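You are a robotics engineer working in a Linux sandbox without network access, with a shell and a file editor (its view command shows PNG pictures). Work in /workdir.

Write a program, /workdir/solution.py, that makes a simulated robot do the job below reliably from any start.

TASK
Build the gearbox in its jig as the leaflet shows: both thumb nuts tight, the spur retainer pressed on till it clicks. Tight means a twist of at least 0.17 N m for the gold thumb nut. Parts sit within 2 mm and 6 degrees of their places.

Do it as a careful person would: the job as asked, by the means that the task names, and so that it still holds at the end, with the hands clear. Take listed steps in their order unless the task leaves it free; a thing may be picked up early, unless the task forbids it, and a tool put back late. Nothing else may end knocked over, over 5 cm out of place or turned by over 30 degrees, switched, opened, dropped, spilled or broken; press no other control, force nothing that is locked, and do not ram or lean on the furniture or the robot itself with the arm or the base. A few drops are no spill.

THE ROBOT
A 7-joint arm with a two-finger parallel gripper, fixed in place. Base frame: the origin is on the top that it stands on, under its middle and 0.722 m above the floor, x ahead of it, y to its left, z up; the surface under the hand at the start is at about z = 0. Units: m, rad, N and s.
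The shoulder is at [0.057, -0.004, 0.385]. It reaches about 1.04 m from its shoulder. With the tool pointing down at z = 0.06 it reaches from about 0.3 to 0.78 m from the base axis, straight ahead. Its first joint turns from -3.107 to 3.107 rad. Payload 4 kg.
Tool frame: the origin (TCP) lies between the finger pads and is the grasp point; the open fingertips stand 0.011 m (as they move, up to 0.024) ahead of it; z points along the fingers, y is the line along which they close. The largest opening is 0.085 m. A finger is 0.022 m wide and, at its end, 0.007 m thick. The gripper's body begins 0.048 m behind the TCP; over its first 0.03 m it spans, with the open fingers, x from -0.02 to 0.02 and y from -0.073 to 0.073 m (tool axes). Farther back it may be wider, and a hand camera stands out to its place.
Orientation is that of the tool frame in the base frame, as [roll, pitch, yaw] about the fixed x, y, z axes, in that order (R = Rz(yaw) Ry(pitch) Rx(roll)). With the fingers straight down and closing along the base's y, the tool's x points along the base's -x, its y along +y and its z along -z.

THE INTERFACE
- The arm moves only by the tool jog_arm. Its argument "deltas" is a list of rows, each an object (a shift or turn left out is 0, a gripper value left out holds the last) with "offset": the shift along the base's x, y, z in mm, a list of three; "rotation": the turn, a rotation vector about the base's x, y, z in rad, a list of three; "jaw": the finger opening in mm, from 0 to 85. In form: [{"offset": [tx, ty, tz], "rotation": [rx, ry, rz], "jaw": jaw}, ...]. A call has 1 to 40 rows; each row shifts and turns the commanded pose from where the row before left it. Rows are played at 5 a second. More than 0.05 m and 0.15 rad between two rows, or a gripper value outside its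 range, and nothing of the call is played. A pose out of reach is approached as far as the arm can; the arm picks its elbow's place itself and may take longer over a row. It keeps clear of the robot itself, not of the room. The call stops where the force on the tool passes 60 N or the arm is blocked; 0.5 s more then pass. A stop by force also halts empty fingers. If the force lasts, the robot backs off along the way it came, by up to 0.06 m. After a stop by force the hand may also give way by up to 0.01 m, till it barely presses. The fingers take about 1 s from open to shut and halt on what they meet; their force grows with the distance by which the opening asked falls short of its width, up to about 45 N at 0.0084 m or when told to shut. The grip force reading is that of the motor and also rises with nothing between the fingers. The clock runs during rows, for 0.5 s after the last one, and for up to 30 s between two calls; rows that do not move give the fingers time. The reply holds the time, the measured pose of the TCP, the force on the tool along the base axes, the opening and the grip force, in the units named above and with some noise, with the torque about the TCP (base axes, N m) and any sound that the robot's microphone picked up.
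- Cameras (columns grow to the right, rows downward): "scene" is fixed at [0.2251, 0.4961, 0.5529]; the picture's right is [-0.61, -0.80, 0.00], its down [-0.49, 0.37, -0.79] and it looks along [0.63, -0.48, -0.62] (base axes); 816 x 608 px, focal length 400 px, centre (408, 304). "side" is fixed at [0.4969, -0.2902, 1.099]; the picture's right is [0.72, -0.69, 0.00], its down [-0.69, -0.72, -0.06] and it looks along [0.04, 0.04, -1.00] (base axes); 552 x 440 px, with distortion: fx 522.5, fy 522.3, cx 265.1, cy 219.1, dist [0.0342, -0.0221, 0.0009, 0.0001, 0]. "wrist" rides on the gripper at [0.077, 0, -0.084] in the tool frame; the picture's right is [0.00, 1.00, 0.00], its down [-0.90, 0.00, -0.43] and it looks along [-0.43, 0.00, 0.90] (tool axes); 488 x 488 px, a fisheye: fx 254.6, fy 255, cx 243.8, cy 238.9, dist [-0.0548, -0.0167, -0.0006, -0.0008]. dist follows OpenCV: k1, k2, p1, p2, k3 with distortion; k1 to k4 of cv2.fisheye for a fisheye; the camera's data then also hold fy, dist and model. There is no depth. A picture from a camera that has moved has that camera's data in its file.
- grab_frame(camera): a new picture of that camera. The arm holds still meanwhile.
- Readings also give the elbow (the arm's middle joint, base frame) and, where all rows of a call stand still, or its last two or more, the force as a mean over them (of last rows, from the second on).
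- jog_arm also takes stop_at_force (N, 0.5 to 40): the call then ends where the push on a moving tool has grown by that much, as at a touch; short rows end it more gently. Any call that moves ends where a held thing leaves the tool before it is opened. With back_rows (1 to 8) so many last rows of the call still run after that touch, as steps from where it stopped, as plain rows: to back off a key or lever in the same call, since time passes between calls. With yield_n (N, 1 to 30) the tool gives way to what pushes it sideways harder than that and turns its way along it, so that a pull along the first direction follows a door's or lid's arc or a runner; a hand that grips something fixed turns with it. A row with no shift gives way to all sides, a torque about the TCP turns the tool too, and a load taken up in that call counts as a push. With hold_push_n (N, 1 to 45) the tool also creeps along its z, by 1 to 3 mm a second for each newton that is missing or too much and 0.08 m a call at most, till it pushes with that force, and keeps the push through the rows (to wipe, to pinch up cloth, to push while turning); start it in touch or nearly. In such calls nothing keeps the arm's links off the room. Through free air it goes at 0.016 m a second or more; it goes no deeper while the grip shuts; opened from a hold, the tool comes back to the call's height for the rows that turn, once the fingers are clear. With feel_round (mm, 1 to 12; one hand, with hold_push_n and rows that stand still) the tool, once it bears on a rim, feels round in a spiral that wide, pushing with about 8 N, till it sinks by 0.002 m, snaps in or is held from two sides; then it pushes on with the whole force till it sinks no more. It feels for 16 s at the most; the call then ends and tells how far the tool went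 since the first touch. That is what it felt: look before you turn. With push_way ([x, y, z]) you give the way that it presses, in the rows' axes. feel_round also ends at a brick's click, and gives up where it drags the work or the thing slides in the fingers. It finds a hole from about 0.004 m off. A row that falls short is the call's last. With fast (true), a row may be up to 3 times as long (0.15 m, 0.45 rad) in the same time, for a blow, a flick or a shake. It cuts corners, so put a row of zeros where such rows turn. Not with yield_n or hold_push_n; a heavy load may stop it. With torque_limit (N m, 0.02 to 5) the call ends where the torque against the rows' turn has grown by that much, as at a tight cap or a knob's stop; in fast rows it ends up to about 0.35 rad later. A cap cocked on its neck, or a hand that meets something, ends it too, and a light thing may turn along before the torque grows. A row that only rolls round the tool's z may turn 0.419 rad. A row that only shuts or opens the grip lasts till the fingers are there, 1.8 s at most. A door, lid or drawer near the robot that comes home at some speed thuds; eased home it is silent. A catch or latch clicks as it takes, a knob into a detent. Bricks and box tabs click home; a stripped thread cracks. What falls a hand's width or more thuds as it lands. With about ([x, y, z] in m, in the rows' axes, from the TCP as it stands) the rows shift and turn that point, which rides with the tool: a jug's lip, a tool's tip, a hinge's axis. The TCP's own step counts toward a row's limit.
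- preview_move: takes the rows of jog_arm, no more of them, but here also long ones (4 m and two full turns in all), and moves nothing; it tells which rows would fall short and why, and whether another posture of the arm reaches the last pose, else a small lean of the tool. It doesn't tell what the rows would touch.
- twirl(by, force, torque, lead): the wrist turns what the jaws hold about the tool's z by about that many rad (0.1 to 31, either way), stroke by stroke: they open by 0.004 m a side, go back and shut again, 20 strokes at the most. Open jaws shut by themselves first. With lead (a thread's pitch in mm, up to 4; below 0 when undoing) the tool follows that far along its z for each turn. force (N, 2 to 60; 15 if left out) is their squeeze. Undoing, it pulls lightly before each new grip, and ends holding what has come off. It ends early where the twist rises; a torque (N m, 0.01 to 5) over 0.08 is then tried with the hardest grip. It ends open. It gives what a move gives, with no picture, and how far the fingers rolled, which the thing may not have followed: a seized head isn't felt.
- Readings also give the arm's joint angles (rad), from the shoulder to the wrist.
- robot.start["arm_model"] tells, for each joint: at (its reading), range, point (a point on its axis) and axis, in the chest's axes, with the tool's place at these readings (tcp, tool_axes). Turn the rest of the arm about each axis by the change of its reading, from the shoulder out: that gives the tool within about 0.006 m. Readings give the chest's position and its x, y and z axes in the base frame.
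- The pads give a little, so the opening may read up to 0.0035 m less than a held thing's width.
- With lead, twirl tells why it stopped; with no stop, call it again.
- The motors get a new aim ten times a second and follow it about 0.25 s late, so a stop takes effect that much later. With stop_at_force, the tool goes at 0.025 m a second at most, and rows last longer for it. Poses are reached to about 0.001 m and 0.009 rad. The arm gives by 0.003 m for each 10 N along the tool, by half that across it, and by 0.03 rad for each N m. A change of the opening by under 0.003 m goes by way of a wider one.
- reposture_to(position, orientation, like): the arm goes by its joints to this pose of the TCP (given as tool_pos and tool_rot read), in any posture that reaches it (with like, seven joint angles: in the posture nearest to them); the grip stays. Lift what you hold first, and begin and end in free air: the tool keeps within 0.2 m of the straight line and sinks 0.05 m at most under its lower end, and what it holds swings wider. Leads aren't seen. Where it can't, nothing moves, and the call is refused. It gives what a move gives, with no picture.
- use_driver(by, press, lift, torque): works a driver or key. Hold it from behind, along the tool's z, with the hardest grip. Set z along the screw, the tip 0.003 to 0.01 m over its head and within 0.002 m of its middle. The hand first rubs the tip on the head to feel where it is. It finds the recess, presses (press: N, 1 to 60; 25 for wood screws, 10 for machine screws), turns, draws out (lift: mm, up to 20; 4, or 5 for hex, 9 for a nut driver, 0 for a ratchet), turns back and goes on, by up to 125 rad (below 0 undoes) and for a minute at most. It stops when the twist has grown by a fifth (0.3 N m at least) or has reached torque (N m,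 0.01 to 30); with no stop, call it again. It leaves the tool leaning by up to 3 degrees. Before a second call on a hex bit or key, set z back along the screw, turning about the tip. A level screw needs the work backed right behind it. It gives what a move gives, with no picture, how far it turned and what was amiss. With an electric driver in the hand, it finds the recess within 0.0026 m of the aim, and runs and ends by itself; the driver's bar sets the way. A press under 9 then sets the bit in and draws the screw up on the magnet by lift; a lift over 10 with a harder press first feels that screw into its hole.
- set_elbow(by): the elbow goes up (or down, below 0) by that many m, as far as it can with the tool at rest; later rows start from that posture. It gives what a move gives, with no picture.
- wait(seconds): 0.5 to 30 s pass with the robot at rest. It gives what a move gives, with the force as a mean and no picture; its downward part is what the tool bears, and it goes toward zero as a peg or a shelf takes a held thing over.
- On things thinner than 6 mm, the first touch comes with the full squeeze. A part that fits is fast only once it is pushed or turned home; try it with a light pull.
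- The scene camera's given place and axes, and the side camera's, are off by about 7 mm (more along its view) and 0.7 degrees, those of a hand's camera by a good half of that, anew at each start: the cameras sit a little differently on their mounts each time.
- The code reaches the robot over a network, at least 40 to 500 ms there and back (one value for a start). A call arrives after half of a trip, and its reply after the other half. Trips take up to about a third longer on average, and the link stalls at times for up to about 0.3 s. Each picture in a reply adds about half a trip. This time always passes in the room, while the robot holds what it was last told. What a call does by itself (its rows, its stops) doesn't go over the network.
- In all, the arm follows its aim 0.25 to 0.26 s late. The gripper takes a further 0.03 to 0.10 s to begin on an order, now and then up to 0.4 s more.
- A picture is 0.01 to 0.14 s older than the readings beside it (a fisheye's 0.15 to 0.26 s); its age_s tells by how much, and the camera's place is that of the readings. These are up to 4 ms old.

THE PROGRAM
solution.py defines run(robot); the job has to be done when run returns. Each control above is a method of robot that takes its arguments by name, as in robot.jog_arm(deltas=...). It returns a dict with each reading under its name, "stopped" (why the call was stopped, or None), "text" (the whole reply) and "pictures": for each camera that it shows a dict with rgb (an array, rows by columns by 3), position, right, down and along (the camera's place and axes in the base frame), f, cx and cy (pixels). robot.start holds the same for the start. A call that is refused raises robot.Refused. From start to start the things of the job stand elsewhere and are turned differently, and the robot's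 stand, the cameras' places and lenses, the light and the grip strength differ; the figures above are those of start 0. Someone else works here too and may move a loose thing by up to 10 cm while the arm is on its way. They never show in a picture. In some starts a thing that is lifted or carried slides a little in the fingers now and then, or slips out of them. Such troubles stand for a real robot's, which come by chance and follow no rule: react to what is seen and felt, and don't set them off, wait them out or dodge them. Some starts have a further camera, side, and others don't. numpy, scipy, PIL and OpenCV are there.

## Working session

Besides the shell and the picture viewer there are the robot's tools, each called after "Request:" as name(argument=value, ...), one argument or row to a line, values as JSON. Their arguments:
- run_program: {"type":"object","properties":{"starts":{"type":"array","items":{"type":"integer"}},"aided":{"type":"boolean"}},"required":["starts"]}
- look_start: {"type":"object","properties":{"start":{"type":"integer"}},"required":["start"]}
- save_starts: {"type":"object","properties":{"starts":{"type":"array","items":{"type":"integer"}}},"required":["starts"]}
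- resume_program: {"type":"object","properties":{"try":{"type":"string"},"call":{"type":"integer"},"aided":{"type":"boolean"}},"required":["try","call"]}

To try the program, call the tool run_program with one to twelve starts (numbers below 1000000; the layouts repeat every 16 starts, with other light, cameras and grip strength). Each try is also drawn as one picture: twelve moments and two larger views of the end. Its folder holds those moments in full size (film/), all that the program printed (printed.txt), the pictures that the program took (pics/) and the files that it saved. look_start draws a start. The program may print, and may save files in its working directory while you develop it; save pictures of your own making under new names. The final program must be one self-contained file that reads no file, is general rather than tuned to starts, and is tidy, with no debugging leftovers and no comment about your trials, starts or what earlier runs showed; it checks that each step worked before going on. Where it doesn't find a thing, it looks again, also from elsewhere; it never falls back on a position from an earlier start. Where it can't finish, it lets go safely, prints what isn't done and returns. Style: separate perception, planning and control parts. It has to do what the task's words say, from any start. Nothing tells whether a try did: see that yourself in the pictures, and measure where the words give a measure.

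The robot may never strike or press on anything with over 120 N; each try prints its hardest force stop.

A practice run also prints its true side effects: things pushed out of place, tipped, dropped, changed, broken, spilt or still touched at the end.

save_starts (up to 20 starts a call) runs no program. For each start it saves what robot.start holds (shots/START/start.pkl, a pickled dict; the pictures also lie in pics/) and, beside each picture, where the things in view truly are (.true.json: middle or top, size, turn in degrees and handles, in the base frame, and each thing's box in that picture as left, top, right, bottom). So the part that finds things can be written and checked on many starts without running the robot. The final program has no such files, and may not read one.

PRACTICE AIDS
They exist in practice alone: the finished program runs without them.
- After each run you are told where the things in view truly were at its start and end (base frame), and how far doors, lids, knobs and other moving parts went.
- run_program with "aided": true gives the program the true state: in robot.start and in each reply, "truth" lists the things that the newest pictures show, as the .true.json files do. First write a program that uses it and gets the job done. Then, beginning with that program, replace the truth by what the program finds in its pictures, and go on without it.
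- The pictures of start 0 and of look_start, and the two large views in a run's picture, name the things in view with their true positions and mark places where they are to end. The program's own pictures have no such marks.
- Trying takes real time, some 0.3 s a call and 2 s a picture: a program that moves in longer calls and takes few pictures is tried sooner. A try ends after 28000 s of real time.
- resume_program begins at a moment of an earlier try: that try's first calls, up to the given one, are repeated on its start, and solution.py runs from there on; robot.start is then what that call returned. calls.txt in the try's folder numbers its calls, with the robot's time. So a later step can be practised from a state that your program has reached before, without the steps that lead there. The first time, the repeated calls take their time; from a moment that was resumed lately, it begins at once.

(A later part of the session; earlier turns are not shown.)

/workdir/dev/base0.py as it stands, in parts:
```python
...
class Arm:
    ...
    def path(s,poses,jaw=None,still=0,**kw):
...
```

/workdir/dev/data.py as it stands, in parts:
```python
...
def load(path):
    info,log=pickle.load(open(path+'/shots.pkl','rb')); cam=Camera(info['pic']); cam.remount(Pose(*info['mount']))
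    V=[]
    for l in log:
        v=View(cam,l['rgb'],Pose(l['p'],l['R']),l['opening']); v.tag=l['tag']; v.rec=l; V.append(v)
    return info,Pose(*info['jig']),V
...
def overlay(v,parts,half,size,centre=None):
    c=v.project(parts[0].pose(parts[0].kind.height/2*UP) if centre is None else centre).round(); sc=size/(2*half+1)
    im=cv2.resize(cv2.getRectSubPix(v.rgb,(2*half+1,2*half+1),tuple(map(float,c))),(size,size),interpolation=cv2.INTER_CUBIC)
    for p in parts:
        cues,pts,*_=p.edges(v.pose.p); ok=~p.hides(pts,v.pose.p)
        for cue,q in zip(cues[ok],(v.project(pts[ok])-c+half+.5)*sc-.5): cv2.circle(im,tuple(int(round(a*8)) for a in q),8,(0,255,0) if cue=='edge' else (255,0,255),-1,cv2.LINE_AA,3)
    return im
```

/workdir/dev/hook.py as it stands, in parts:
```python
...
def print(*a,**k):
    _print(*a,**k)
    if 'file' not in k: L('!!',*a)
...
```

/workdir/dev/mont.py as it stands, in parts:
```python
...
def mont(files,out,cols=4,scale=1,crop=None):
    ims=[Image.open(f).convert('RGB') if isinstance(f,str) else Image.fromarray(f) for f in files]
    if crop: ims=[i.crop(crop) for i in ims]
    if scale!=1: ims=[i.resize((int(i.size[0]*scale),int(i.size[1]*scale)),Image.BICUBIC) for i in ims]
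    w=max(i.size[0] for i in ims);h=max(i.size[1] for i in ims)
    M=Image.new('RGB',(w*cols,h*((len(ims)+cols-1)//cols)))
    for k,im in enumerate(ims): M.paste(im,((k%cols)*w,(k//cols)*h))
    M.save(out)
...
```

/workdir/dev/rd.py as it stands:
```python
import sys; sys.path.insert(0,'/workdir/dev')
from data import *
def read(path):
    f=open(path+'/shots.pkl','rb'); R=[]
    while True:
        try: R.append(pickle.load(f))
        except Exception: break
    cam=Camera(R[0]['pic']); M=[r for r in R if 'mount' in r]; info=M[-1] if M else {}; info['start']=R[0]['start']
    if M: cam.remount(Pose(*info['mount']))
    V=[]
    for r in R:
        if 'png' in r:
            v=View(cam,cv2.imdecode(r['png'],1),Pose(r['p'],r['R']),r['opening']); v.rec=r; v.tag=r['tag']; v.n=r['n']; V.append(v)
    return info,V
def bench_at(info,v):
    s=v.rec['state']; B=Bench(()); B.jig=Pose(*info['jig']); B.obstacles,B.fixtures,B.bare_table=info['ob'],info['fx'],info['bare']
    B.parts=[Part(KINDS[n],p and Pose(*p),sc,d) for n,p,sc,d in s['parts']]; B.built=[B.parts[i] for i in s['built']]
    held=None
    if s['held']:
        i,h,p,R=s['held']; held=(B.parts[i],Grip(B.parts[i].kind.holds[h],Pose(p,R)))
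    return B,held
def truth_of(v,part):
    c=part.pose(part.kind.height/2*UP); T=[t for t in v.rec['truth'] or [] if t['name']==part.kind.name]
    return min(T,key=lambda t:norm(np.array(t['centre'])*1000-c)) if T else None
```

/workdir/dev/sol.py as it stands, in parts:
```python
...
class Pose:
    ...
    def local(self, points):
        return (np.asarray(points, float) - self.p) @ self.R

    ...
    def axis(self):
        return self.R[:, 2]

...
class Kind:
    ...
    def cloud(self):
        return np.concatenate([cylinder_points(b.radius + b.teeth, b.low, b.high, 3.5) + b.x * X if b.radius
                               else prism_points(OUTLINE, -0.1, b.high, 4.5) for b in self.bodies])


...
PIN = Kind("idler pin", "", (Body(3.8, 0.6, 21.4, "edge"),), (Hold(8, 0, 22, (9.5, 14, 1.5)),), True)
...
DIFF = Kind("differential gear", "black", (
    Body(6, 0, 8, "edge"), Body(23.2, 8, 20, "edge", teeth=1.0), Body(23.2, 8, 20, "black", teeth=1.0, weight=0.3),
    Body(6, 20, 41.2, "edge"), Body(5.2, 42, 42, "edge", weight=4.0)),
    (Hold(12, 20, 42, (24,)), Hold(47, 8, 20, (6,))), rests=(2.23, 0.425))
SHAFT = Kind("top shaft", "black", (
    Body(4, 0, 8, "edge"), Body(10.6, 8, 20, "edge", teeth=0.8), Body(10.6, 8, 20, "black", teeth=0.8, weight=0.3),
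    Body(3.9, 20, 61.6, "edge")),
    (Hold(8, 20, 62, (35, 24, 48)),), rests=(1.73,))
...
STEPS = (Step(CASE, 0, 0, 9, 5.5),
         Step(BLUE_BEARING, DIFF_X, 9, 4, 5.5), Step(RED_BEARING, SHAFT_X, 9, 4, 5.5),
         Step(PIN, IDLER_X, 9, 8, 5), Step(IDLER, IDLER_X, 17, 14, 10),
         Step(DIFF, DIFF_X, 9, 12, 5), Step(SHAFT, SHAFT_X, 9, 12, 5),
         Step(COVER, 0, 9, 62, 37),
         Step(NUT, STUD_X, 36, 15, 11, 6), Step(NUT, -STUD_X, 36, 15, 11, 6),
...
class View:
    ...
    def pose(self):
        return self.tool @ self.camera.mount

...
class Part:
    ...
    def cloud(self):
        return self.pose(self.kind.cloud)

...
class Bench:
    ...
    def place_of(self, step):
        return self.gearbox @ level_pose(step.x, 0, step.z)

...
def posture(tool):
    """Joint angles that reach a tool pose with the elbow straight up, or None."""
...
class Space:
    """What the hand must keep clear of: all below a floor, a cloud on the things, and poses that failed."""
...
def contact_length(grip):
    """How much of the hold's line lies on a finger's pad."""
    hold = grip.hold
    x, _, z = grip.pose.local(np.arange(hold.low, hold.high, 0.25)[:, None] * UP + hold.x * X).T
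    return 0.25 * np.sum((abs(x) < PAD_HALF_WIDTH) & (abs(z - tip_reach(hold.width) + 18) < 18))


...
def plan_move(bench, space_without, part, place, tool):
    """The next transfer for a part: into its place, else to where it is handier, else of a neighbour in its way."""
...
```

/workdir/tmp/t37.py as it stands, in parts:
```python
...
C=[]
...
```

```bash
cd /workdir && for s in 33; do echo "--- $s"; awk '/===== 14/,0' runs/016_start$s/log.txt | cut -c1-150 | sed -n '35,60p'; done;  for s in 37 38 39 40 45; do echo "--- $s"; awk '/===== 14/,0' runs/016_start$s/log.txt | grep -E "plan|!!|inspect.*True" | sed 's/guess.*|//' | cut -c1-130 | head -14; done; ls runs/016_start38; grep -n -B4 -A2 "0.1514" runs/016_start38/calls.txt | cut -c1-330
```

```text
--- 33
1976.4 !! spur retainer: reposture_to was refused: it found no way there; nothing moved
1976.4 !! spur retainer: there is no clear way for the arm
1976.4 !! spur retainer: there is no clear way for the arm
1976.4 !! spur retainer: there is no clear way for the arm
1976.4 !! spur retainer: there is no clear way for the arm
1984.7   touch [ 0.6  0.4 22.9] F [-0.3 -0.1  0.2]
2004.1  inspect #128 spur retainer True guess [446.2 341.5   7. ] 0.00 | spur retainer s0.65 at [446.3 341.5   7. ] tilt 180 ERR [ 0.3 -0.5  0. ] ttil
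2004.1  plan  direct False w 16.5 lean 120 tip -10.4 q [ 1.3  1.3  0.   1.9 -1.4 -1.1 -0. ]
2025.1   refit #129 confirm True spur retainer s0.61 at [446.2 341.6   7. ] tilt 180 ERR [ 0.2 -0.4  0. ] ttilt 180
2034.4   creep True [-1.  -0.3  0.4] F [ 0.2 -0.3 -0.2]
2035.9   grasp True 16.5 16.8 31.0 F [0.  0.2 0. ]
2039.1   REFUSED reposture_to [0.42979999999999924, 0.34259999999999935, 0.17] it found no way there; nothing moved
2039.1 !! spur retainer: reposture_to was refused: it found no way there; nothing moved
2039.1 !! spur retainer: there is no clear way for the arm
2039.1 !! spur retainer: there is no clear way for the arm
2039.1 !! spur retainer: there is no clear way for the arm
2039.1 !! spur retainer: there is no clear way for the arm
2047.3   touch [-1.5  1.1 22.7] F [ 0.1 -1.   1.1]
2066.9  inspect #131 spur retainer True guess [445.9 340.7   7. ] 0.00 | spur retainer s0.61 at [445.8 340.8   7. ] tilt 180
2066.9  plan  direct False w 16.5 lean 120 tip -10.4 q [ 1.3  1.3  0.   1.9 -1.4 -1.1 -0. ]
2086.2   refit #132 confirm True spur retainer s0.62 at [445.9 341.2   7. ] tilt 180
2096.4   grasp True 16.5 16.9 31.1 F [ 0.  -0.3  0.2]
2099.3   REFUSED reposture_to [0.38763622426222305, 0.3545856502145008, 0.17] it found no way there; nothing moved
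2099.3 !! spur retainer: reposture_to was refused: it found no way there; nothing moved
2099.3 !! spur retainer: there is no clear way for the arm
2099.3 !! spur retainer: there is no clear way for the arm
--- 37
1777.9  plan  direct True w 16.5 lean 0 tip 3.0 q [-0.6  1.   0.   1.7 -0.   0.4 -1.7]
1800.9 !! FORCED DROP spur retainer at [ -59.5 -107.6   91.7]
1800.9 !! spur retainer: forced
1811.6  inspect #111 spur retainer True  spur retainer s0.66 at [ 493.1 -256.2    7. ] tilt 0 ERR [ 0.1 -0.2  0. ] ttilt 0
1811.6  plan  direct True w 16.5 lean 0 tip 3.0 q [-0.5  1.   0.   1.6 -0.   0.5 -2.1]
1869.0 !! The gearbox is built.
--- 38
2013.8  plan  direct True w 16.5 lean 0 tip 3.0 q [-1.6  0.9  0.   2.  -0.   0.2  1.9]
2038.3 !! FORCED DROP spur retainer at [-66.9 -93.3  92. ]
2038.3 !! spur retainer: forced
2059.9  inspect #115 spur retainer True  spur retainer s0.64 at [  94.5 -438.     7. ] tilt 0 ERR [-0.5 -0.   0. ] ttilt 0
2059.9  plan  direct True w 16.5 lean 0 tip 3.0 q [-1.5  0.9  0.   1.9 -0.   0.3 -2.1]
2125.9 !! The gearbox is built.
--- 39
1711.4  plan  direct True w 16.5 lean 0 tip 3.0 q [ 0.5  0.9  0.   2.5 -0.  -0.2 -1.9]
1735.3 !! FORCED DROP spur retainer at [-105.3 -107.7   89.3]
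1735.3 !! spur retainer: forced
1744.5  inspect #120 spur retainer True  spur retainer s0.66 at [326.8 173.2   7. ] tilt 0 ERR [-0.2  0.2  0. ] ttilt 0
1744.5  plan  direct True w 16.5 lean 0 tip 3.0 q [ 0.6  0.9  0.   2.3 -0.  -0.  -2.1]
1799.0 !! The gearbox is built.
--- 40
1899.5  plan  direct True w 16.5 lean 0 tip 3.0 q [ 0.3  0.9  0.   2.2 -0.   0.1 -1.4]
1920.8 !! FORCED DROP spur retainer at [-40.4 -60.8  90.3]
1920.8 !! spur retainer: forced
1961.3  inspect #143 spur retainer True  spur retainer s0.58 at [365.4 135.7   7. ] tilt 180 ERR [ 0.4 -0.3  0. ] ttilt 180
1961.3  plan  direct False w 16.5 lean 120 tip -10.4 q [-0.5  1.4  0.   2.2  1.5 -1.   0.6]
2040.7  inspect #146 spur retainer True  spur retainer s0.73 at [548.8  63.3   7. ] tilt 180
2040.7  plan  direct False w 16.5 lean 120 tip -10.4 q [-0.4  1.4  0.   2.2  0.9 -1.3  0.4]
2097.7  inspect #149 spur retainer True  spur retainer s0.71 at [548.4  62.2   7. ] tilt 180 ERR [0.4 0.2 0. ] ttilt 180
2097.7  plan  direct False w 16.5 lean 120 tip -10.4 q [-0.4  1.4  0.   2.2  0.9 -1.3  0.4]
2160.1  inspect #152 spur retainer True  spur retainer s0.68 at [475.9  15.2   8.2] tilt 90 ERR [-0.1  0.2  0.2] ttilt 90
2160.1  plan  direct False w 16.5 lean 65 tip 3.0 q [0.4 1.  0.  1.9 0.8 0.6 0.5]
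2186.2 !! spur retainer: reposture_to was refused: it found no way there; nothing moved
2186.2 !! spur retainer: reposture_to was refused: it found no way there; nothing moved
2188.8 !! spur retainer: reposture_to was refused: it found no way there; nothing moved
--- 45
2168.3  plan  direct True w 16.5 lean 0 tip 3.0 q [ 1.1  1.4  0.   0.6 -0.   1.1 -1.7]
2190.2 !! FORCED DROP spur retainer at [-238.7   59.6   90.3]
2190.2 !! spur retainer: forced
2213.4  inspect #167 spur retainer True  spur retainer s0.58 at [359.1 509.8   7. ] tilt 0 ERR [ 0.1 -0.2  0. ] ttilt 0
2213.4  plan  direct True w 16.5 lean 0 tip 3.0 q [ 1.   1.1  0.   1.3 -0.   0.7 -2.1]
2263.2 !! The gearbox is built.
calls.txt
film
film.png
log.txt
pics
printed.txt
shots.pkl
solution.py
```

```bash
cd /workdir && cat dev/mock.py; cat tmp/t57.py; cat tmp/mkworld.py; python3 - <<'E'
import pickle
f=open('/workdir/runs/016_start38/shots.pkl','rb'); r=pickle.load(f); print(r['start']['arm_model']['range'])
E
grep -n -B3 -A2 "refus" runs/016_start38/calls.txt | cut -c1-330 | head; sed -n 200,204p runs/016_start38/calls.txt | cut -c1-300
```

```text
# kinematic mock: python3 dev/mock.py [drop probability] [seed] [layouts...]
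import sys; sys.path.insert(0,'/workdir/dev')
from data import *
import sol
from scipy.spatial import Delaunay
W=pickle.load(open('/workdir/tmp/worlds.pkl','rb'))
PD=float(sys.argv[1]) if len(sys.argv)>1 else 0; rng=np.random.default_rng(int(sys.argv[2]) if len(sys.argv)>2 else 0)
class Robot:
    class Refused(Exception): pass
    def __init__(s,start): s.start=start; s.tool=None; s.open=85.; s.held=None; s.t=0; s.roll=0; s.log=[]; s.n=0
    def reply(s,stopped=None,text=''):
        q=posture(s.tool); s.q=s.q if q is None else q; s.n+=1
        if q is None: s.log.append('NOPOSTURE')
        return dict(tool_pos=s.tool.p/1000,tool_rot=Rotation.from_matrix(s.tool.R).as_euler('xyz'),force=[0,0,0],opening=s.open/1000,stopped=stopped,text=text or stopped or '',**{'joint angles':s.q})
    def wait(s,seconds): return s.reply()
    def grab_frame(s,camera): return s.start
    def twirl(s,**k):
        s.roll+=1; s.open=32; s.tool=s.tool.turned(.3*UP,s.tool.p) if posture(s.tool.turned(.3*UP,s.tool.p)) is not None else s.tool
        n=min((p for p in B.parts if p.kind is NUT),key=lambda p:norm(p.true.p-s.tool.p)); n.true=Pose(at_height(n.true.p,max(48,n.true.p[2]-2)),n.true.R)
        return s.reply(None,'stopped: rose to the torque' if s.roll%3==0 else '')
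    def reposture_to(s,position,orientation,like):
        old=s.tool; s.tool=Pose(np.array(position)*1000,Rotation.from_euler('xyz',orientation).as_matrix())
        if s.held and rng.random()<PD:
            p=s.held[0]; k=p.kind; tilt=rng.choice([0,*k.rests]) if k.is_round else 0
            for i in range(200):
                c=old.p+(s.tool.p-old.p)*rng.random()+rng.normal(size=3)*(15+i/3); on=polygon_distance(B.jig.local(c),JIG_PLATE)<0
                f=resting(k,at_height(c,12*on),rng.random()*6.28,tilt)
                if distances(f.cloud[f.cloud[:,2]>12*on+3],B.cloud(p)).min()>2.5: break
            p.true=f.pose; s.held=None; s.open=0; s.log.append('DROP %s t%.0f %s'%(k.name,np.degrees(tilt),B.jig.local(c)[:2].round())); return s.reply('the held thing left the tool')
        return s.reply()
    def jog_arm(s,deltas,stop_at_force=None,hold_push_n=None,**k):
        assert 1<=len(deltas)<=40
        for d in deltas:
            assert norm(d.get('offset',[0]*3))<=50 and norm(d.get('rotation',[0]*3))<=.15
            s.tool=Pose(s.tool.p+d.get('offset',0),rot(d.get('rotation',[0,0,0]))@s.tool.R)
            if 'jaw' in d:
                if s.held:
                    p=s.held[0]; p.true=s.tool@s.held[1]; s.held=None
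                    if p.kind.reversible and p.true.tilt>3: p.true=p.true@overturned(p.kind)
                s.open=d['jaw']
                if not s.open:
                    for p in B.parts:
                        for h in p.kind.holds:
                            g=Grip(h,p.true.inverse()@s.tool)
                            if p not in B.built and contact_length(g)>2 and abs(g.pose.local(h.x*X)[1])<2 and abs(A.opening-h.width-10)<2: s.held=(p,s.tool.inverse()@p.true); s.open=h.width; g.lean>.01 and s.log.append('%s lean%.0f/%.0f w%d'%(p.kind.name,np.degrees(g.lean),180-np.degrees(s.tool.tilt),h.width))
            if s.held and stop_at_force:
                p=s.held[0]; P=s.tool@s.held[1]; st=STEPS[len(B.built)]
                floor=12+st.z+st.proud if norm((P.p-B.place_of(st).p)[:2])<3 else 0
                low=P(p.kind.cloud)[:,2].min()
                if low<floor: s.tool=s.tool.shifted((floor-low)*UP); return s.reply('touch')
            elif stop_at_force and s.open<16:
                p=min((p for p in B.parts if p not in B.built),key=lambda p:norm(p.true.p-s.tool.p)); st=STEPS[len(B.built)]; tip=s.tool(tip_reach(s.open)*UP)
                floor=12+st.z+p.kind.height
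                if st.proud and tip[2]<floor: s.tool=s.tool.shifted((floor-tip[2])*UP); p.true=Pose(at_height(p.true.p,12+st.z),p.true.R); return s.reply('touch')
        return s.reply(None,'click' if hold_push_n else '')
def near(kind,pose,r): return [Part(kind,p.true,.6) for p in B.parts if p.kind is kind and norm((p.true(kind.middle)-pose(kind.middle))[:2])<r]
sol.fit_level=lambda part,v,r,b=():([Part(part.kind,part.pose.shifted(at_height(f.middle-part.middle,0)),.6) for f in near(part.kind,part.pose,r)] or [Part(part.kind,part.pose)])[0]
sol.fit_held=lambda p,v,*a:p
sol.fit_anew=sol.fit_level
def fg(s,n,v):
    for part,step in zip(s.built,STEPS): part.pose=s.place_of(step)
    return True
Bench.fit_gearbox=fg
Bench.fit_place=lambda s,st,v:s.place_of(st)
sol.prominence=lambda p,v:p.score
sol.fit_askew=lambda p,*a:p
sol.Mosaic=lambda *a:None
Bench.best_fit=lambda s,p,g,v,r:(near(p.kind,g.pose,r) or [Part(p.kind,g.pose)])[0]
Bench.sightings=lambda s,p,m,v:[Part(p.kind,p.true,.5)]
sol.print=lambda *a:R.log.append('!! '+a[0]) if 'slipped' not in a[0] else 0
def mapb(self):
    global B,A; B=self.bench; A=self.arm; B.obstacles=w['ob']; B.fixtures=w['fx']; B.gearbox=B.jig=jig=Pose(*w['jig']); self.floor=0
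    B.parts=[Part(KINDS[n],Pose(p,R),.5) for n,p,R in w['parts']]; self.overview=[1]; self.surveyed=[jig.p]
    for p in B.parts: p.true=p.pose
    g=Chart(jig.p,500,12).xy.reshape(-1,2); B.bare_table=at_height(g[Delaunay(np.array([p.pose.p[:2] for p in B.parts]+[[0,0]])).find_simplex(g)>=0],0)
    R.tool=Pose(jig.p+180*UP,attitude(bearing_of(jig.p-SHOULDER))); A.call('wait',seconds=1)
Scout.map_bench=mapb; Scout.map_heights=lambda *a:0
for s,w in W.items():
    if sys.argv[3:] and str(s) not in sys.argv[3:]: continue
    R=Robot(pickle.load(open('/workdir/shots/0/start.pkl','rb'))); t0=time.time(); sol.run(R)
    print(s,'%.0fs %d calls'%(time.time()-t0,R.n),' | '.join(R.log),flush=True)
# planner-level drop test: python3 tmp/t57.py seed count
import sys; sys.path.insert(0,'/workdir/dev')
from rd import *
cv2.setNumThreads(1)
import os
if not os.path.exists('tmp/worlds2.pkl'):
    W=[]
    for r in ['015_start%d'%s for s in (0,2,7,14,19,24,25,27,28,31)]+['014_start%d'%s for s in (1,5,6,13)]:
        info,V=read('runs/'+r); v=[v for v in V if v.tag.startswith('confirm')][0]; W.append((r,{k:info[k] for k in ('jig','ob','fx','bare')},v.rec['state']))
    pickle.dump(W,open('tmp/worlds2.pkl','wb'))
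W=pickle.load(open('tmp/worlds2.pkl','rb'))
def scene(seed):
    rng=np.random.default_rng(seed); r,info,state=W[rng.integers(len(W))]
    class v: rec=dict(state=state)
    B,_=bench_at(info,v); B.gearbox=B.jig; k=rng.integers(15)
    for i in range(k): B.parts[i].pose=B.place_of(STEPS[i]); B.built.append(B.parts[i])
    p=B.parts[k]; place=B.place_of(STEPS[k]); kind=p.kind; tilt=rng.choice([0,*kind.rests]) if kind.is_round else 0; cloud=B.cloud(p)
    for i in range(300):
        c=p.pose.p+(place.p-p.pose.p)*rng.random()+rng.normal(size=3)*(20+i/3); on=polygon_distance(B.jig.local(c),JIG_PLATE)<0
        f=resting(kind,at_height(c,12*on),rng.random()*6.28,tilt)
        if distances(f.cloud[f.cloud[:,2]>12*on+3],cloud).min()>2.5 and not (k and polygon_distance(B.jig.local(c),OUTLINE)<0): break
    p.pose=f.pose; return r,B,p,place,k
if __name__=='__main__':
  seeds=range(int(sys.argv[1]),int(sys.argv[2])) if ',' not in sys.argv[1] else eval(sys.argv[1]); n=0
  for seed in seeds:
    r,B,p,place,k=scene(seed); tool=Pose(B.jig.p+180*UP,attitude(bearing_of(B.jig.p-SHOULDER))); t0=time.time(); o=[]
    desc='%d %s step %d %s t%.0f at %s dir %.0f r%.0f'%(seed,r[9:],k,p.kind.name,np.degrees(p.pose.tilt),B.jig.local(p.middle).round(),np.degrees(wrap(bearing_of(p.pose.axis)-B.jig.yaw)),norm((p.middle-SHOULDER)[:2]))
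    for i in range(6):
        t=plan_move(B,lambda w:Space(B.cloud(w)),p,place,tool)
        if t is None or t.building: break
        t.part.pose=t.goal; o.append('%s%.0f'%('' if t.part is p else 'other',np.degrees(t.goal.tilt)))
    n+=1
    if not (t and t.building) or len(o)>2: print('OK  ' if t and t.building else 'FAIL',desc,o,'%.0fs'%(time.time()-t0),'of',n,flush=True)
  print('done',n)
import sys; sys.path.insert(0,'dev')
from data import *
W={}
for r in RUNS:
    info,jig,V=load(r)
    pairs=[(v,V[i+1]) for i,v in enumerate(V) if v.tag=='survey']; S=[v for v in V if v.tag in('survey','cal')]
    ob=find_obstacles(pairs); M=Mosaic(S,ob,jig.p,500); fx=joined([find_rack(M,jig),jig(prism_points(JIG_PLATE,-12,0,4))])
    B=Bench(()); B.obstacles=ob; B.fixtures=fx
    parts=[]
    T={}
    for v in V:
        if v.tag in('survey','pair'):
            for t in v.rec['truth'] or []:
                if t['name'] in KINDS: T[(t['name'],tuple(t['centre']))]=t
    for t in T.values():
        k=KINDS[t['name']]; c=np.array(t['centre'])*1000
        if t['tilt']>3:
            P=fit_tipped(k,at_height(c,0),[v for v in V if v.tag in('near '+k.name,'slant '+k.name)],20).pose
        else: P=level_pose(c[0],c[1],0,np.radians(t['yaw']))
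        parts.append((k.name,P.p,P.R))
    W[int(r.split('start')[1])]=dict(jig=(jig.p,jig.R),ob=ob,fx=fx,parts=parts); print(r,len(parts))
pickle.dump(W,open('tmp/worlds.pkl','wb'))
[[-3.05433, 3.05433], [-2.19911, 2.19911], [-3.05433, 3.05433], [0.03491, 2.53073], [-3.05433, 3.05433], [-2.04204, 2.04204], [-3.05433, 3.05433]]
200 428.5 s wait
201 429.0 s grab_frame
202 431.8 s reposture_to
203 433.4 s wait
204 433.9 s grab_frame
```

```bash
cd /workdir && cat > tmp/t66.py <<'E'
import sys; sys.path.insert(0,'/workdir/dev')
from rd import *
ims=[]; C=[]
for s,kind in ((34,SHAFT),(41,PIN),(47,DIFF)):
    info,V=read(f'/workdir/runs/016_start{s}'); B,_=bench_at(info,V[-1]); B.gearbox=B.jig
    p=[p for p in B.parts if p.kind is kind][0]; print(s,B.jig.local(p.middle),p.pose.axis@B.jig.R,np.degrees(p.pose.tilt),p.middle,truth_of(V[-1],p))
    ims+=[overlay(v,[p],110,440) for v in V[-2:]]; C.append((s,B,p))
mont(ims[::2]+ims[1::2],'tmp/a.png',3)
E
python3 tmp/t66.py | cut -c1-300
```

```text
34 [-23.08 -65.58   0.21] [-0.93  0.34 -0.16] 99.12169855763241 [ 528.24 -345.54   12.21] {'name': 'top shaft', 'centre': [0.52, -0.331, 0.009], 'size': [0.021, 0.021, 0.062], 'yaw': -134.0, 'tilt': 99, 'foot_top_z': [-0.01, 0.027]}
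41 [ 82.73 -65.54  -8.2 ] [ 1.   -0.04  0.  ] 89.99999999999999 [229.46 176.34   3.8 ] {'name': 'idler pin', 'centre': [0.23, 0.177, 0.004], 'size': [0.008, 0.008, 0.022], 'yaw': 178.0, 'tilt': 90, 'foot_top_z': [-0.001, 0.009]}
47 [ -3.23 -96.85  10.8 ] [ 0.68 -0.41 -0.61] 127.76958831417355 [ 485.01 -204.83   22.8 ] {'name': 'differential gear', 'centre': [0.487, -0.21, 0.017], 'size': [0.047, 0.047, 0.042], 'yaw': 121.0, 'tilt': 129, 'foot_top_z': [-0.018, 0.052]}
```

View /workdir/tmp/a.png

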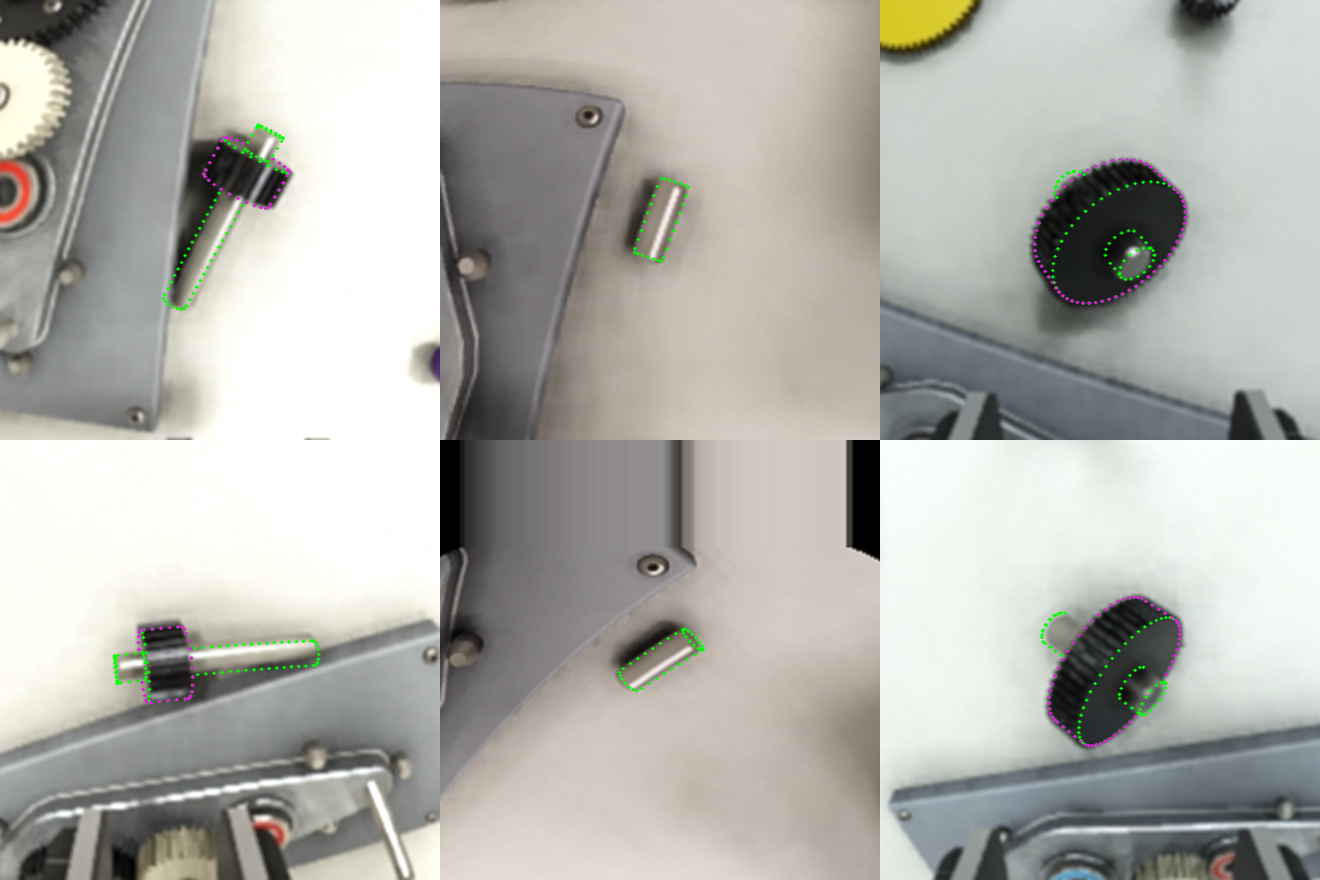

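```bash
cd /workdir && (python3 tmp/t57.py 12,22,44,45,48,57 > tmp/o1.txt & python3 tmp/t57.py 88,94,124,135,143,187 > tmp/o2.txt; wait); cat tmp/o1.txt tmp/o2.txt; grep -h twirl runs/016_start*/log.txt | cut -c1-230 | awk '{print}' | grep -v "rose to the torque" | grep -v "rolled: 1[45]" | head; for f in runs/016_start*/log.txt; do echo -n "$f "; grep twirl $f | sed -E 's/.*rolled: ([0-9.]+).*/\1/' | tr '\n' ' ' | cut -c1-200; echo; done
```

```text
FAIL 12 28 step 3 idler pin t90 at [-76. -28.   4.] dir -29 r477 [] 39s of 1
FAIL 22 1 step 5 differential gear t128 at [200.  32.  11.] dir -99 r748 ['other0', 'other0'] 27s of 2
FAIL 45 6 step 8 gold thumb nut t180 at [105.  13.   5.] dir 17 r614 [] 8s of 4
FAIL 48 2 step 5 differential gear t128 at [159.  42.  11.] dir -103 r782 ['other0'] 19s of 5
FAIL 57 0 step 10 large blue bearing t90 at [-21. -39.  14.] dir -38 r524 [] 37s of 6
done 6
FAIL 88 27 step 3 idler pin t90 at [97. 14.  4.] dir 107 r698 ['other0'] 62s of 1
FAIL 94 0 step 3 idler pin t90 at [-35.  32.   4.] dir -112 r544 [] 34s of 2
FAIL 124 6 step 11 small red bearing t90 at [-52. -31.  11.] dir 154 r451 [] 39s of 3
FAIL 135 25 step 8 gold thumb nut t180 at [90. 62. -7.] dir 149 r341 [] 4s of 4
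FAIL 143 6 step 6 top shaft t99 at [24. 62.  0.] dir -5 r551 [] 9s of 5
FAIL 187 28 step 3 idler pin t90 at [-14. -38.   4.] dir -24 r536 [] 37s of 6
done 6
 799.4   >> twirl fingers rolled: 16.232 / strokes: 6 F [-0.5, -0.2, 0.6] q7 0.36->-2.94 moved [ 0.9 -0.2 -2.8] None
 821.9   >> twirl fingers rolled: 16.232 / strokes: 6 F [-0.4, -0.7, -0.4] q7 0.53->-2.86 moved [ 0.6 -0.6 -1.4] None
 962.2   >> twirl fingers rolled: 12.566 / strokes: 5 F [-0.1, 0.8, -0.4] q7 -2.72->-2.72 moved [ 0.1 -0.7 -1.1] None
1195.0   >> twirl fingers rolled: 17.104 / strokes: 6 F [0.6, 0.7, -0.2] q7 -2.08->-2.83 moved [ 1.3 -0.3 -2.3] None
1342.8   >> twirl fingers rolled: 12.566 / strokes: 5 F [0.4, 0.0, -0.8] q7 -2.79->-2.80 moved [0.4 0.3 0. ] None
1111.3   >> twirl fingers rolled: 17.279 / strokes: 6 F [-0.6, 0.5, -0.6] q7 1.41->-2.70 moved [-1.1  0.2 -1.7] None
1094.7   >> twirl fingers rolled: 16.755 / strokes: 6 F [0.3, -0.7, 0.6] q7 0.54->-2.90 moved [ 0.8 -0.3 -2.2] None
 675.2   >> twirl fingers rolled: 16.232 / strokes: 6 F [-0.9, 0.3, 0.7] q7 0.54->-2.67 moved [-1.3 -0.2 -1.2] None
runs/016_start33/log.txt 16.232 15.533 5.62 14.835 15.708 7.418 

runs/016_start34/log.txt 
runs/016_start36/log.txt 
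runs/016_start37/log.txt 16.232 15.533 12.566 0.192 17.104 15.708 12.566 0.035 

runs/016_start38/log.txt 17.279 15.708 4.712 15.184 15.708 6.964 

runs/016_start39/log.txt 15.184 15.708 6.946 14.661 15.708 7.714 

runs/016_start40/log.txt 16.755 15.708 5.62 14.835 15.708 7.4 

runs/016_start41/log.txt 
runs/016_start42/log.txt 
runs/016_start44/log.txt 16.232 15.882 5.62 15.01 15.708 7.4 

runs/016_start45/log.txt 15.184 15.882 6.807 14.835 15.708 7.4 

runs/016_start47/log.txt 
```

```bash
cd /workdir && python3 dev/scan.py 016 | sed -E 's/[0-9]+:slid\[[^]]*\] tilt [0-9]+ \| [0-9]+:FORCED DROP/DROP/g; s/ \| [0-9]+:forced//g; s/REFUSED reposture_to [^|]*/REF /g' | cut -c1-1100
```

```text
33 map: REF | map: REF | map: REF | map: REF | map: REF | DROP gearbox case at  | 0:slid[0.9 0.2 1.9] tilt 5 | 0:slid[-1.4 0.2 -1.4] tilt 0 | DROP idler pin at [-7 | 3:insF | 3:confi s0.7 [ 3.6  5.8 -0.2] | 3: REF | 3:it found no way there; nothi x2 | 3: REF | 3:feel | 5:slid[0.6 0.4 1.6] tilt 8 | 5:feel | 7:feel | 9:feel | 10: place shift [-0.5 -0.4 0. ]  x3 | 10:slid[ -7.2 -25.2 44.4] tilt 1 | 10:it slipped out of the finger | DROP large blue beari | 10:insF | 10:feel | DROP small red bearin | 11:insF | 11: REF | 11: REF | 11: REF | 11: REF | 11:feel | DROP spur retainer at | 14:insF x2 | 14: REF | 14: REF | 14: REF | 14:there is no clear way for th x29 | 14:the spur retainer is not whe | 14: REF | 14:it found no way there; nothi x7 | 14: REF | 14: REF | 14: REF | 14: REF | 14: REF | 14: REF | 14: REF | 14:LIMIT
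34 DROP gearbox case at  | DROP idler pin at [62 | DROP top shaft at [   | 6:insF | 6:there is no room to take hol x7 | 6:top shaft, gearbox cover, go
36 map:insF | DROP gearbox case at  | 0:insF | 3:there is no room to take hol x8 | 3:idler pin, idler gear, diffe
37 DROP gearbox case at  | 2:feel | DROP idler pin at [-6 | DROP top shaft at [-3 | 9:slid[ 0.9 -0. -1.4] tilt 2 | 9:feel | DROP large blue beari | 10:insF | 10:feel | 11: place shift [ 0.6 -0.4 0. ]  x2 | DROP small red bearin | 11:insF | 13: place shift [ 0.8 -0.4 0. ]  | DROP spur retainer at | 14:The gearbox is built.
38 DROP idler pin at [29 | 3:confi s0.54 [ 1.7 -0.1 -0.2] | 3: REF | 3:it found no way there; nothi | 3:slid[1.3 0. 1.7] tilt 1 | DROP differential gea | 5:insF | DROP top shaft at [-2 | 6: REF | 10: place shift [0.5 0.7 0. ]  x2 | DROP large blue beari | 10:insF | DROP small red bearin | 11:insF | 11:feel | 12: place shift [-0.4 -0.7 0. ]  | 12:feel | DROP spur retainer at | 14:The gearbox is built.
39 DROP gearbox case at  | 0:slid[ 0.9 -0.4 -2.2] tilt 16 | 2:insF | 2:the small red bearing is not | 3:slid[-1.4 -0.2 -0.7] tilt 0 | DROP idler pin at [-9 | 6:slid[ 0.5 0.3 -1.5] tilt 0 | 7:swing 2 | 7:slid[-0.9 0.4 2.1] tilt 0 | 7:feel | 8:feel | DROP large blue beari | 10:insF | DROP small red bearin | 11:insF | 11: REF | 11:it found no way there; nothi | 11:feel | 12: place shift [ 0.9 -0.2 0. ]  | 13: place shift [ 0.8 -0.5 0. ]  | DROP spur retainer at | 14:The gearbox is built.
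40 DROP gearbox case at  | 0:insF x3 | 0:feel | 1:feel | 2:feel | 3:confi s0.54 [-1.   1.5 -3.6] | 3:slid[ 0.2 0.1 -4.2] tilt 1 | DROP idler pin at [15 | 3: REF | 3:feel | 3:it did not go into its place | 6: place shift [ 0.4 -0.5 0. ]  | DROP large blue beari | 10:insF | 11: place shift [0.7 0.2 0. ]  x2 | DROP small red bearin | 11:insF | 11:feel | 12: place shift [ 0.7 -0.5 0. ]  | DROP spur retainer at | 14:insF | 14: REF | 14:it found no way there; nothi x3 | 14: REF | 14:The gearbox is built.
41 DROP gearbox case at  | 0:swing 4 | 0:feel | DROP idler pin at [ 6 | 3:there is no room to take hol x7 | 3:idler pin, idler gear, diffe
42 DROP gearbox case at  | 0:insF | 0:feel | 1:feel | 2:it slipped out of the finger | 2:insF x2 | 2:the fingers did not get hold | 2:feel | DROP idler pin at [-1 | 3:it slipped out of the finger | 3:insF x3 | 3:confi s0.6 [-146.4  -79.3   26.7] | 3:the fingers did not get hold x4 | 3:confi s0.63 [-145.8  -68.1   27.7] | 3:confi s0.56 [-144.9  -67.8   27.7] | 3:confi s0.52 [-145.6  -67.    27.7] | 3:there is no room to take hol | 3:the idler pin is not where i | 3:confi s0.57 [-143.3  -91.5   27.7] | 3:confi s0.7 [-125.    65.2   14.7] | 3:confi s0.42 [-123.9   76.7   14.7] | 3:idler pin, idler gear, diffe
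44 DROP gearbox case at  | DROP idler pin at [-4 | 4:slid[ 0.5 0.3 -1.6] tilt 1 | DROP large blue beari | 10:insF | 11: place shift [-0.6 0.2 0. ]  x4 | DROP small red bearin | 11:insF | 11: REF | 11:it found no way there; nothi x2 | 12: place shift [-0.6 -0.4 0. ]  | 13: place shift [-0.5 -0.8 0. ]  | 14: place shift [-0.3 -0.6 0. ]  x18 | DROP spur retainer at | 14:insF | 14:there is no clear way for th x5 | 14:spur retainer.
45 DROP gearbox case at  | 0:insF | 0:it slipped out of the finger | DROP idler pin at [13 | DROP top shaft at [-2 | 6:slid[-1.2 -0.1 1.4] tilt 99 | 6:confi s0.55 [-0.9 -0.2  1.5] | 6: REF | 6:it found no way there; nothi | 6:slid[ 1.5 -0.6 0.9] tilt 0 | 6:it slipped out of the finger | 7:swing 4 | 7:slid[-0.3 -0.3 -2.5] tilt 1 | 7:feel | 8:it slipped out of the finger x2 | 8:insF | 8:confi s0.68 [ 0.8 -1.4  0. ] | 8:slid[ 3.4 -1. 13.2] tilt 172 | 9:feel x2 | 9:it is upside down | 9:it slipped out of the finger x2 | 9:slid[-30.2 -0.4 17.5] tilt 0 | 10: place shift [-0.5 -1.1 0. ]  x3 | 10:insF | 10:the large blue bearing is no | DROP large blue beari | 10:feel | 11: place shift [-0.8 0.4 0. ]  x2 | DROP small red bearin | 11:insF | 11:feel | DROP spur retainer at | 14:insF | 14:The gearbox is built.
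47 DROP gearbox case at  | 3:it slipped out of the finger | DROP idler pin at [-5 | 3:insF | 5: place shift [-0.6 -0. 0. ]  x9 | DROP differential gea | 5:there is no room to take hol x6 | 5:differential gear, top shaft
```

```bash
cd /workdir && awk '/===== 14/,0' runs/016_start40/log.txt | cut -c1-170 | sed -n '8,45p'; grep -m2 "grasp True" runs/016_start37/log.txt; cat > tmp/t67.py <<'E'
import sys; sys.path.insert(0,'/workdir/dev')
from rd import *
for s,ns in ((40,(144,147,150)),(33,(116,126))):
    info,V=read(f'/workdir/runs/016_start{s}')
    for n in ns:
        B,_=bench_at(info,V[n]); B.gearbox=B.jig; p=B.parts[14]
        t=plan_move(B,lambda w:Space(B.cloud(w)),p,B.place_of(STEPS[14]),V[n-1].tool)
        print(s,n,np.degrees(t.grip.lean),t.goal.p,np.degrees(t.goal.tilt),posture(t.source@t.grip.pose),posture(t.goal@t.grip.pose),contact_length(t.grip))
E
python3 tmp/t67.py
```

```text
1920.8 !! spur retainer: forced
1940.9  inspect #139 spur retainer False guess [399.2 115.9   7. ] 0.00 | spur retainer s0.00 at [413.8 132.1   7. ] tilt 180 ERR [48.8 -3.9  0. ] ttilt 180
1961.3  inspect #143 spur retainer True guess [364.9 136.7   7. ] 0.69 | spur retainer s0.58 at [365.4 135.7   7. ] tilt 180 ERR [ 0.4 -0.3  0. ] ttilt 180
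1961.3  plan  direct False w 16.5 lean 120 tip -10.4 q [-0.5  1.4  0.   2.2  1.5 -1.   0.6]
1978.1   refit #144 confirm True spur retainer s0.60 at [364.9 135.5   7. ] tilt 180 ERR [-0.1 -0.5  0. ] ttilt 180
1987.4   grasp True 16.5 16.1 40.1 F [0.3 0.2 0.1]
2020.1   touch [-0.1  0.1  8. ] F [ 0.  -0.8  0.7]
2040.7  inspect #146 spur retainer True guess [548.7  63.2   7. ] 0.00 | spur retainer s0.73 at [548.8  63.3   7. ] tilt 180
2040.7  plan  direct False w 16.5 lean 120 tip -10.4 q [-0.4  1.4  0.   2.2  0.9 -1.3  0.4]
2058.1   refit #147 confirm True spur retainer s0.64 at [548.9  63.3   7. ] tilt 180
2067.5   grasp True 16.5 16.5 40.3 F [-0.  -0.1  0.2]
2077.0   touch [-0.8 -1.   8.1] F [ 0.1 -0.6  0.3]
2097.7  inspect #149 spur retainer True guess [548.   62.2   7. ] 0.00 | spur retainer s0.71 at [548.4  62.2   7. ] tilt 180 ERR [0.4 0.2 0. ] ttilt 180
2097.7  plan  direct False w 16.5 lean 120 tip -10.4 q [-0.4  1.4  0.   2.2  0.9 -1.3  0.4]
2114.5   refit #150 confirm True spur retainer s0.63 at [548.   62.4   7. ] tilt 180 ERR [-0.   0.4  0. ] ttilt 180
2123.8   grasp True 16.5 16.3 39.5 F [ 0.3 -0.  -0.1]
2145.4   touch [-0.9  0.1 10.1] F [ 0.   0.7 -0.1]
2160.1  inspect #152 spur retainer True guess [475.8  15.3   8.2] 0.00 | spur retainer s0.68 at [475.9  15.2   8.2] tilt 90 ERR [-0.1  0.2  0.2] ttilt 90
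2160.1  plan  direct False w 16.5 lean 65 tip 3.0 q [0.4 1.  0.  1.9 0.8 0.6 0.5]
2172.6   refit #153 confirm True spur retainer s0.65 at [475.6  14.4   8.2] tilt 90 ERR [-0.4 -0.6  0.2] ttilt 90
2180.6   creep True [-1.5  0.3 -1. ] F [ 0.1 -0.3 -0.7]
2182.0   grasp True 16.5 16.5 40.3 F [-0.1 -0.5 -0.1]
2186.2   REFUSED reposture_to [0.6059483759022727, 0.07527179798576683, 0.12876807863351972] it found no way there; nothing moved
2186.2 !! spur retainer: reposture_to was refused: it found no way there; nothing moved
2186.2   REFUSED reposture_to [0.5333735147462263, 0.04002578213628583, 0.18876807863351971] it found no way there; nothing moved
2186.2 !! spur retainer: reposture_to was refused: it found no way there; nothing moved
2188.8   REFUSED reposture_to [0.5333735147462263, 0.04002578213628583, 0.12876807863351972] it found no way there; nothing moved
2188.8 !! spur retainer: reposture_to was refused: it found no way there; nothing moved
2207.8   touch [-0.7  0.6  7.9] F [0.  0.4 1.1]
2228.6  inspect #155 spur retainer True guess [620.   87.7   7. ] 0.00 | spur retainer s0.59 at [619.6  87.3   7. ] tilt 0 ERR [ 0.6 -0.7  0. ] ttilt 0
2228.6  plan  direct True w 16.5 lean 0 tip 3.0 q [ 0.2  1.1  0.   1.4 -0.   0.7 -2.1]
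2233.9   refit #156 confirm True spur retainer s0.63 at [619.4  87.3   7. ] tilt 0 ERR [ 0.4 -0.7  0. ] ttilt 0
2241.6   creep True [ 0.7 -0.7 -0.2] F [-0.1 -0.4 -0.1]
2243.1   grasp True 16.5 16.3 39.7 F [-0.2 -0.1  0.1]
2253.3   >> jog_arm heard: snap F [0.7, -0.1, -1.2]
2257.4   touch [-0.2  0.6  3.1] F [ 0.7 -0.1 -1.2]
2264.0   gearbox #158 True 2 s0.51 play [0.5 0.8]  ERR [-0.7  0.9 -0.5] ttilt 0 dyaw -0.6
2264.0   refit #158 check_seated True spur retainer s0.51 at [407.7 195.4  79. ] tilt 0 ERR [ 0.7 -0.6  0. ] ttilt 0
 191.3   grasp True 16 15.8 20.4 F [-0.  -0.1  0.1]
 228.3   grasp True 16 16.1 21.0 F [ 0.1 -0.2  0.2]
40 144 119.99999999999999 [548.77  63.17  14.  ] 180.0 [-0.55  1.41  0.    2.23  1.53 -0.99  0.58] [-0.4   1.38  0.    2.18  0.9  -1.29  0.38] 11.0
40 147 119.99999999999999 [548.77  63.17  14.  ] 180.0 [-0.4   1.38  0.    2.18  0.9  -1.29  0.38] [-0.4   1.38  0.    2.18  0.9  -1.29  0.38] 11.0
40 150 119.99999999999999 [477.02   8.17   8.2 ] 89.99999999999999 [-0.4   1.38  0.    2.18  0.9  -1.29  0.38] [-0.35  1.05  0.    1.82 -0.84  0.67 -0.42] 11.0
33 116 119.99999999999999 [364.52 400.21  14.  ] 180.0 [ 0.29  1.38  0.    2.19  1.19 -1.17  0.47] [ 0.41  1.37  0.    2.16  0.89 -1.27  0.35] 11.0
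33 126 119.99999999999999 [381.8  359.61   8.2 ] 89.99999999999999 [ 1.31  1.31  0.    1.86 -1.44 -1.05 -0.04] [ 0.52  1.1   0.    1.59 -0.73  0.78 -0.62] 11.0
```

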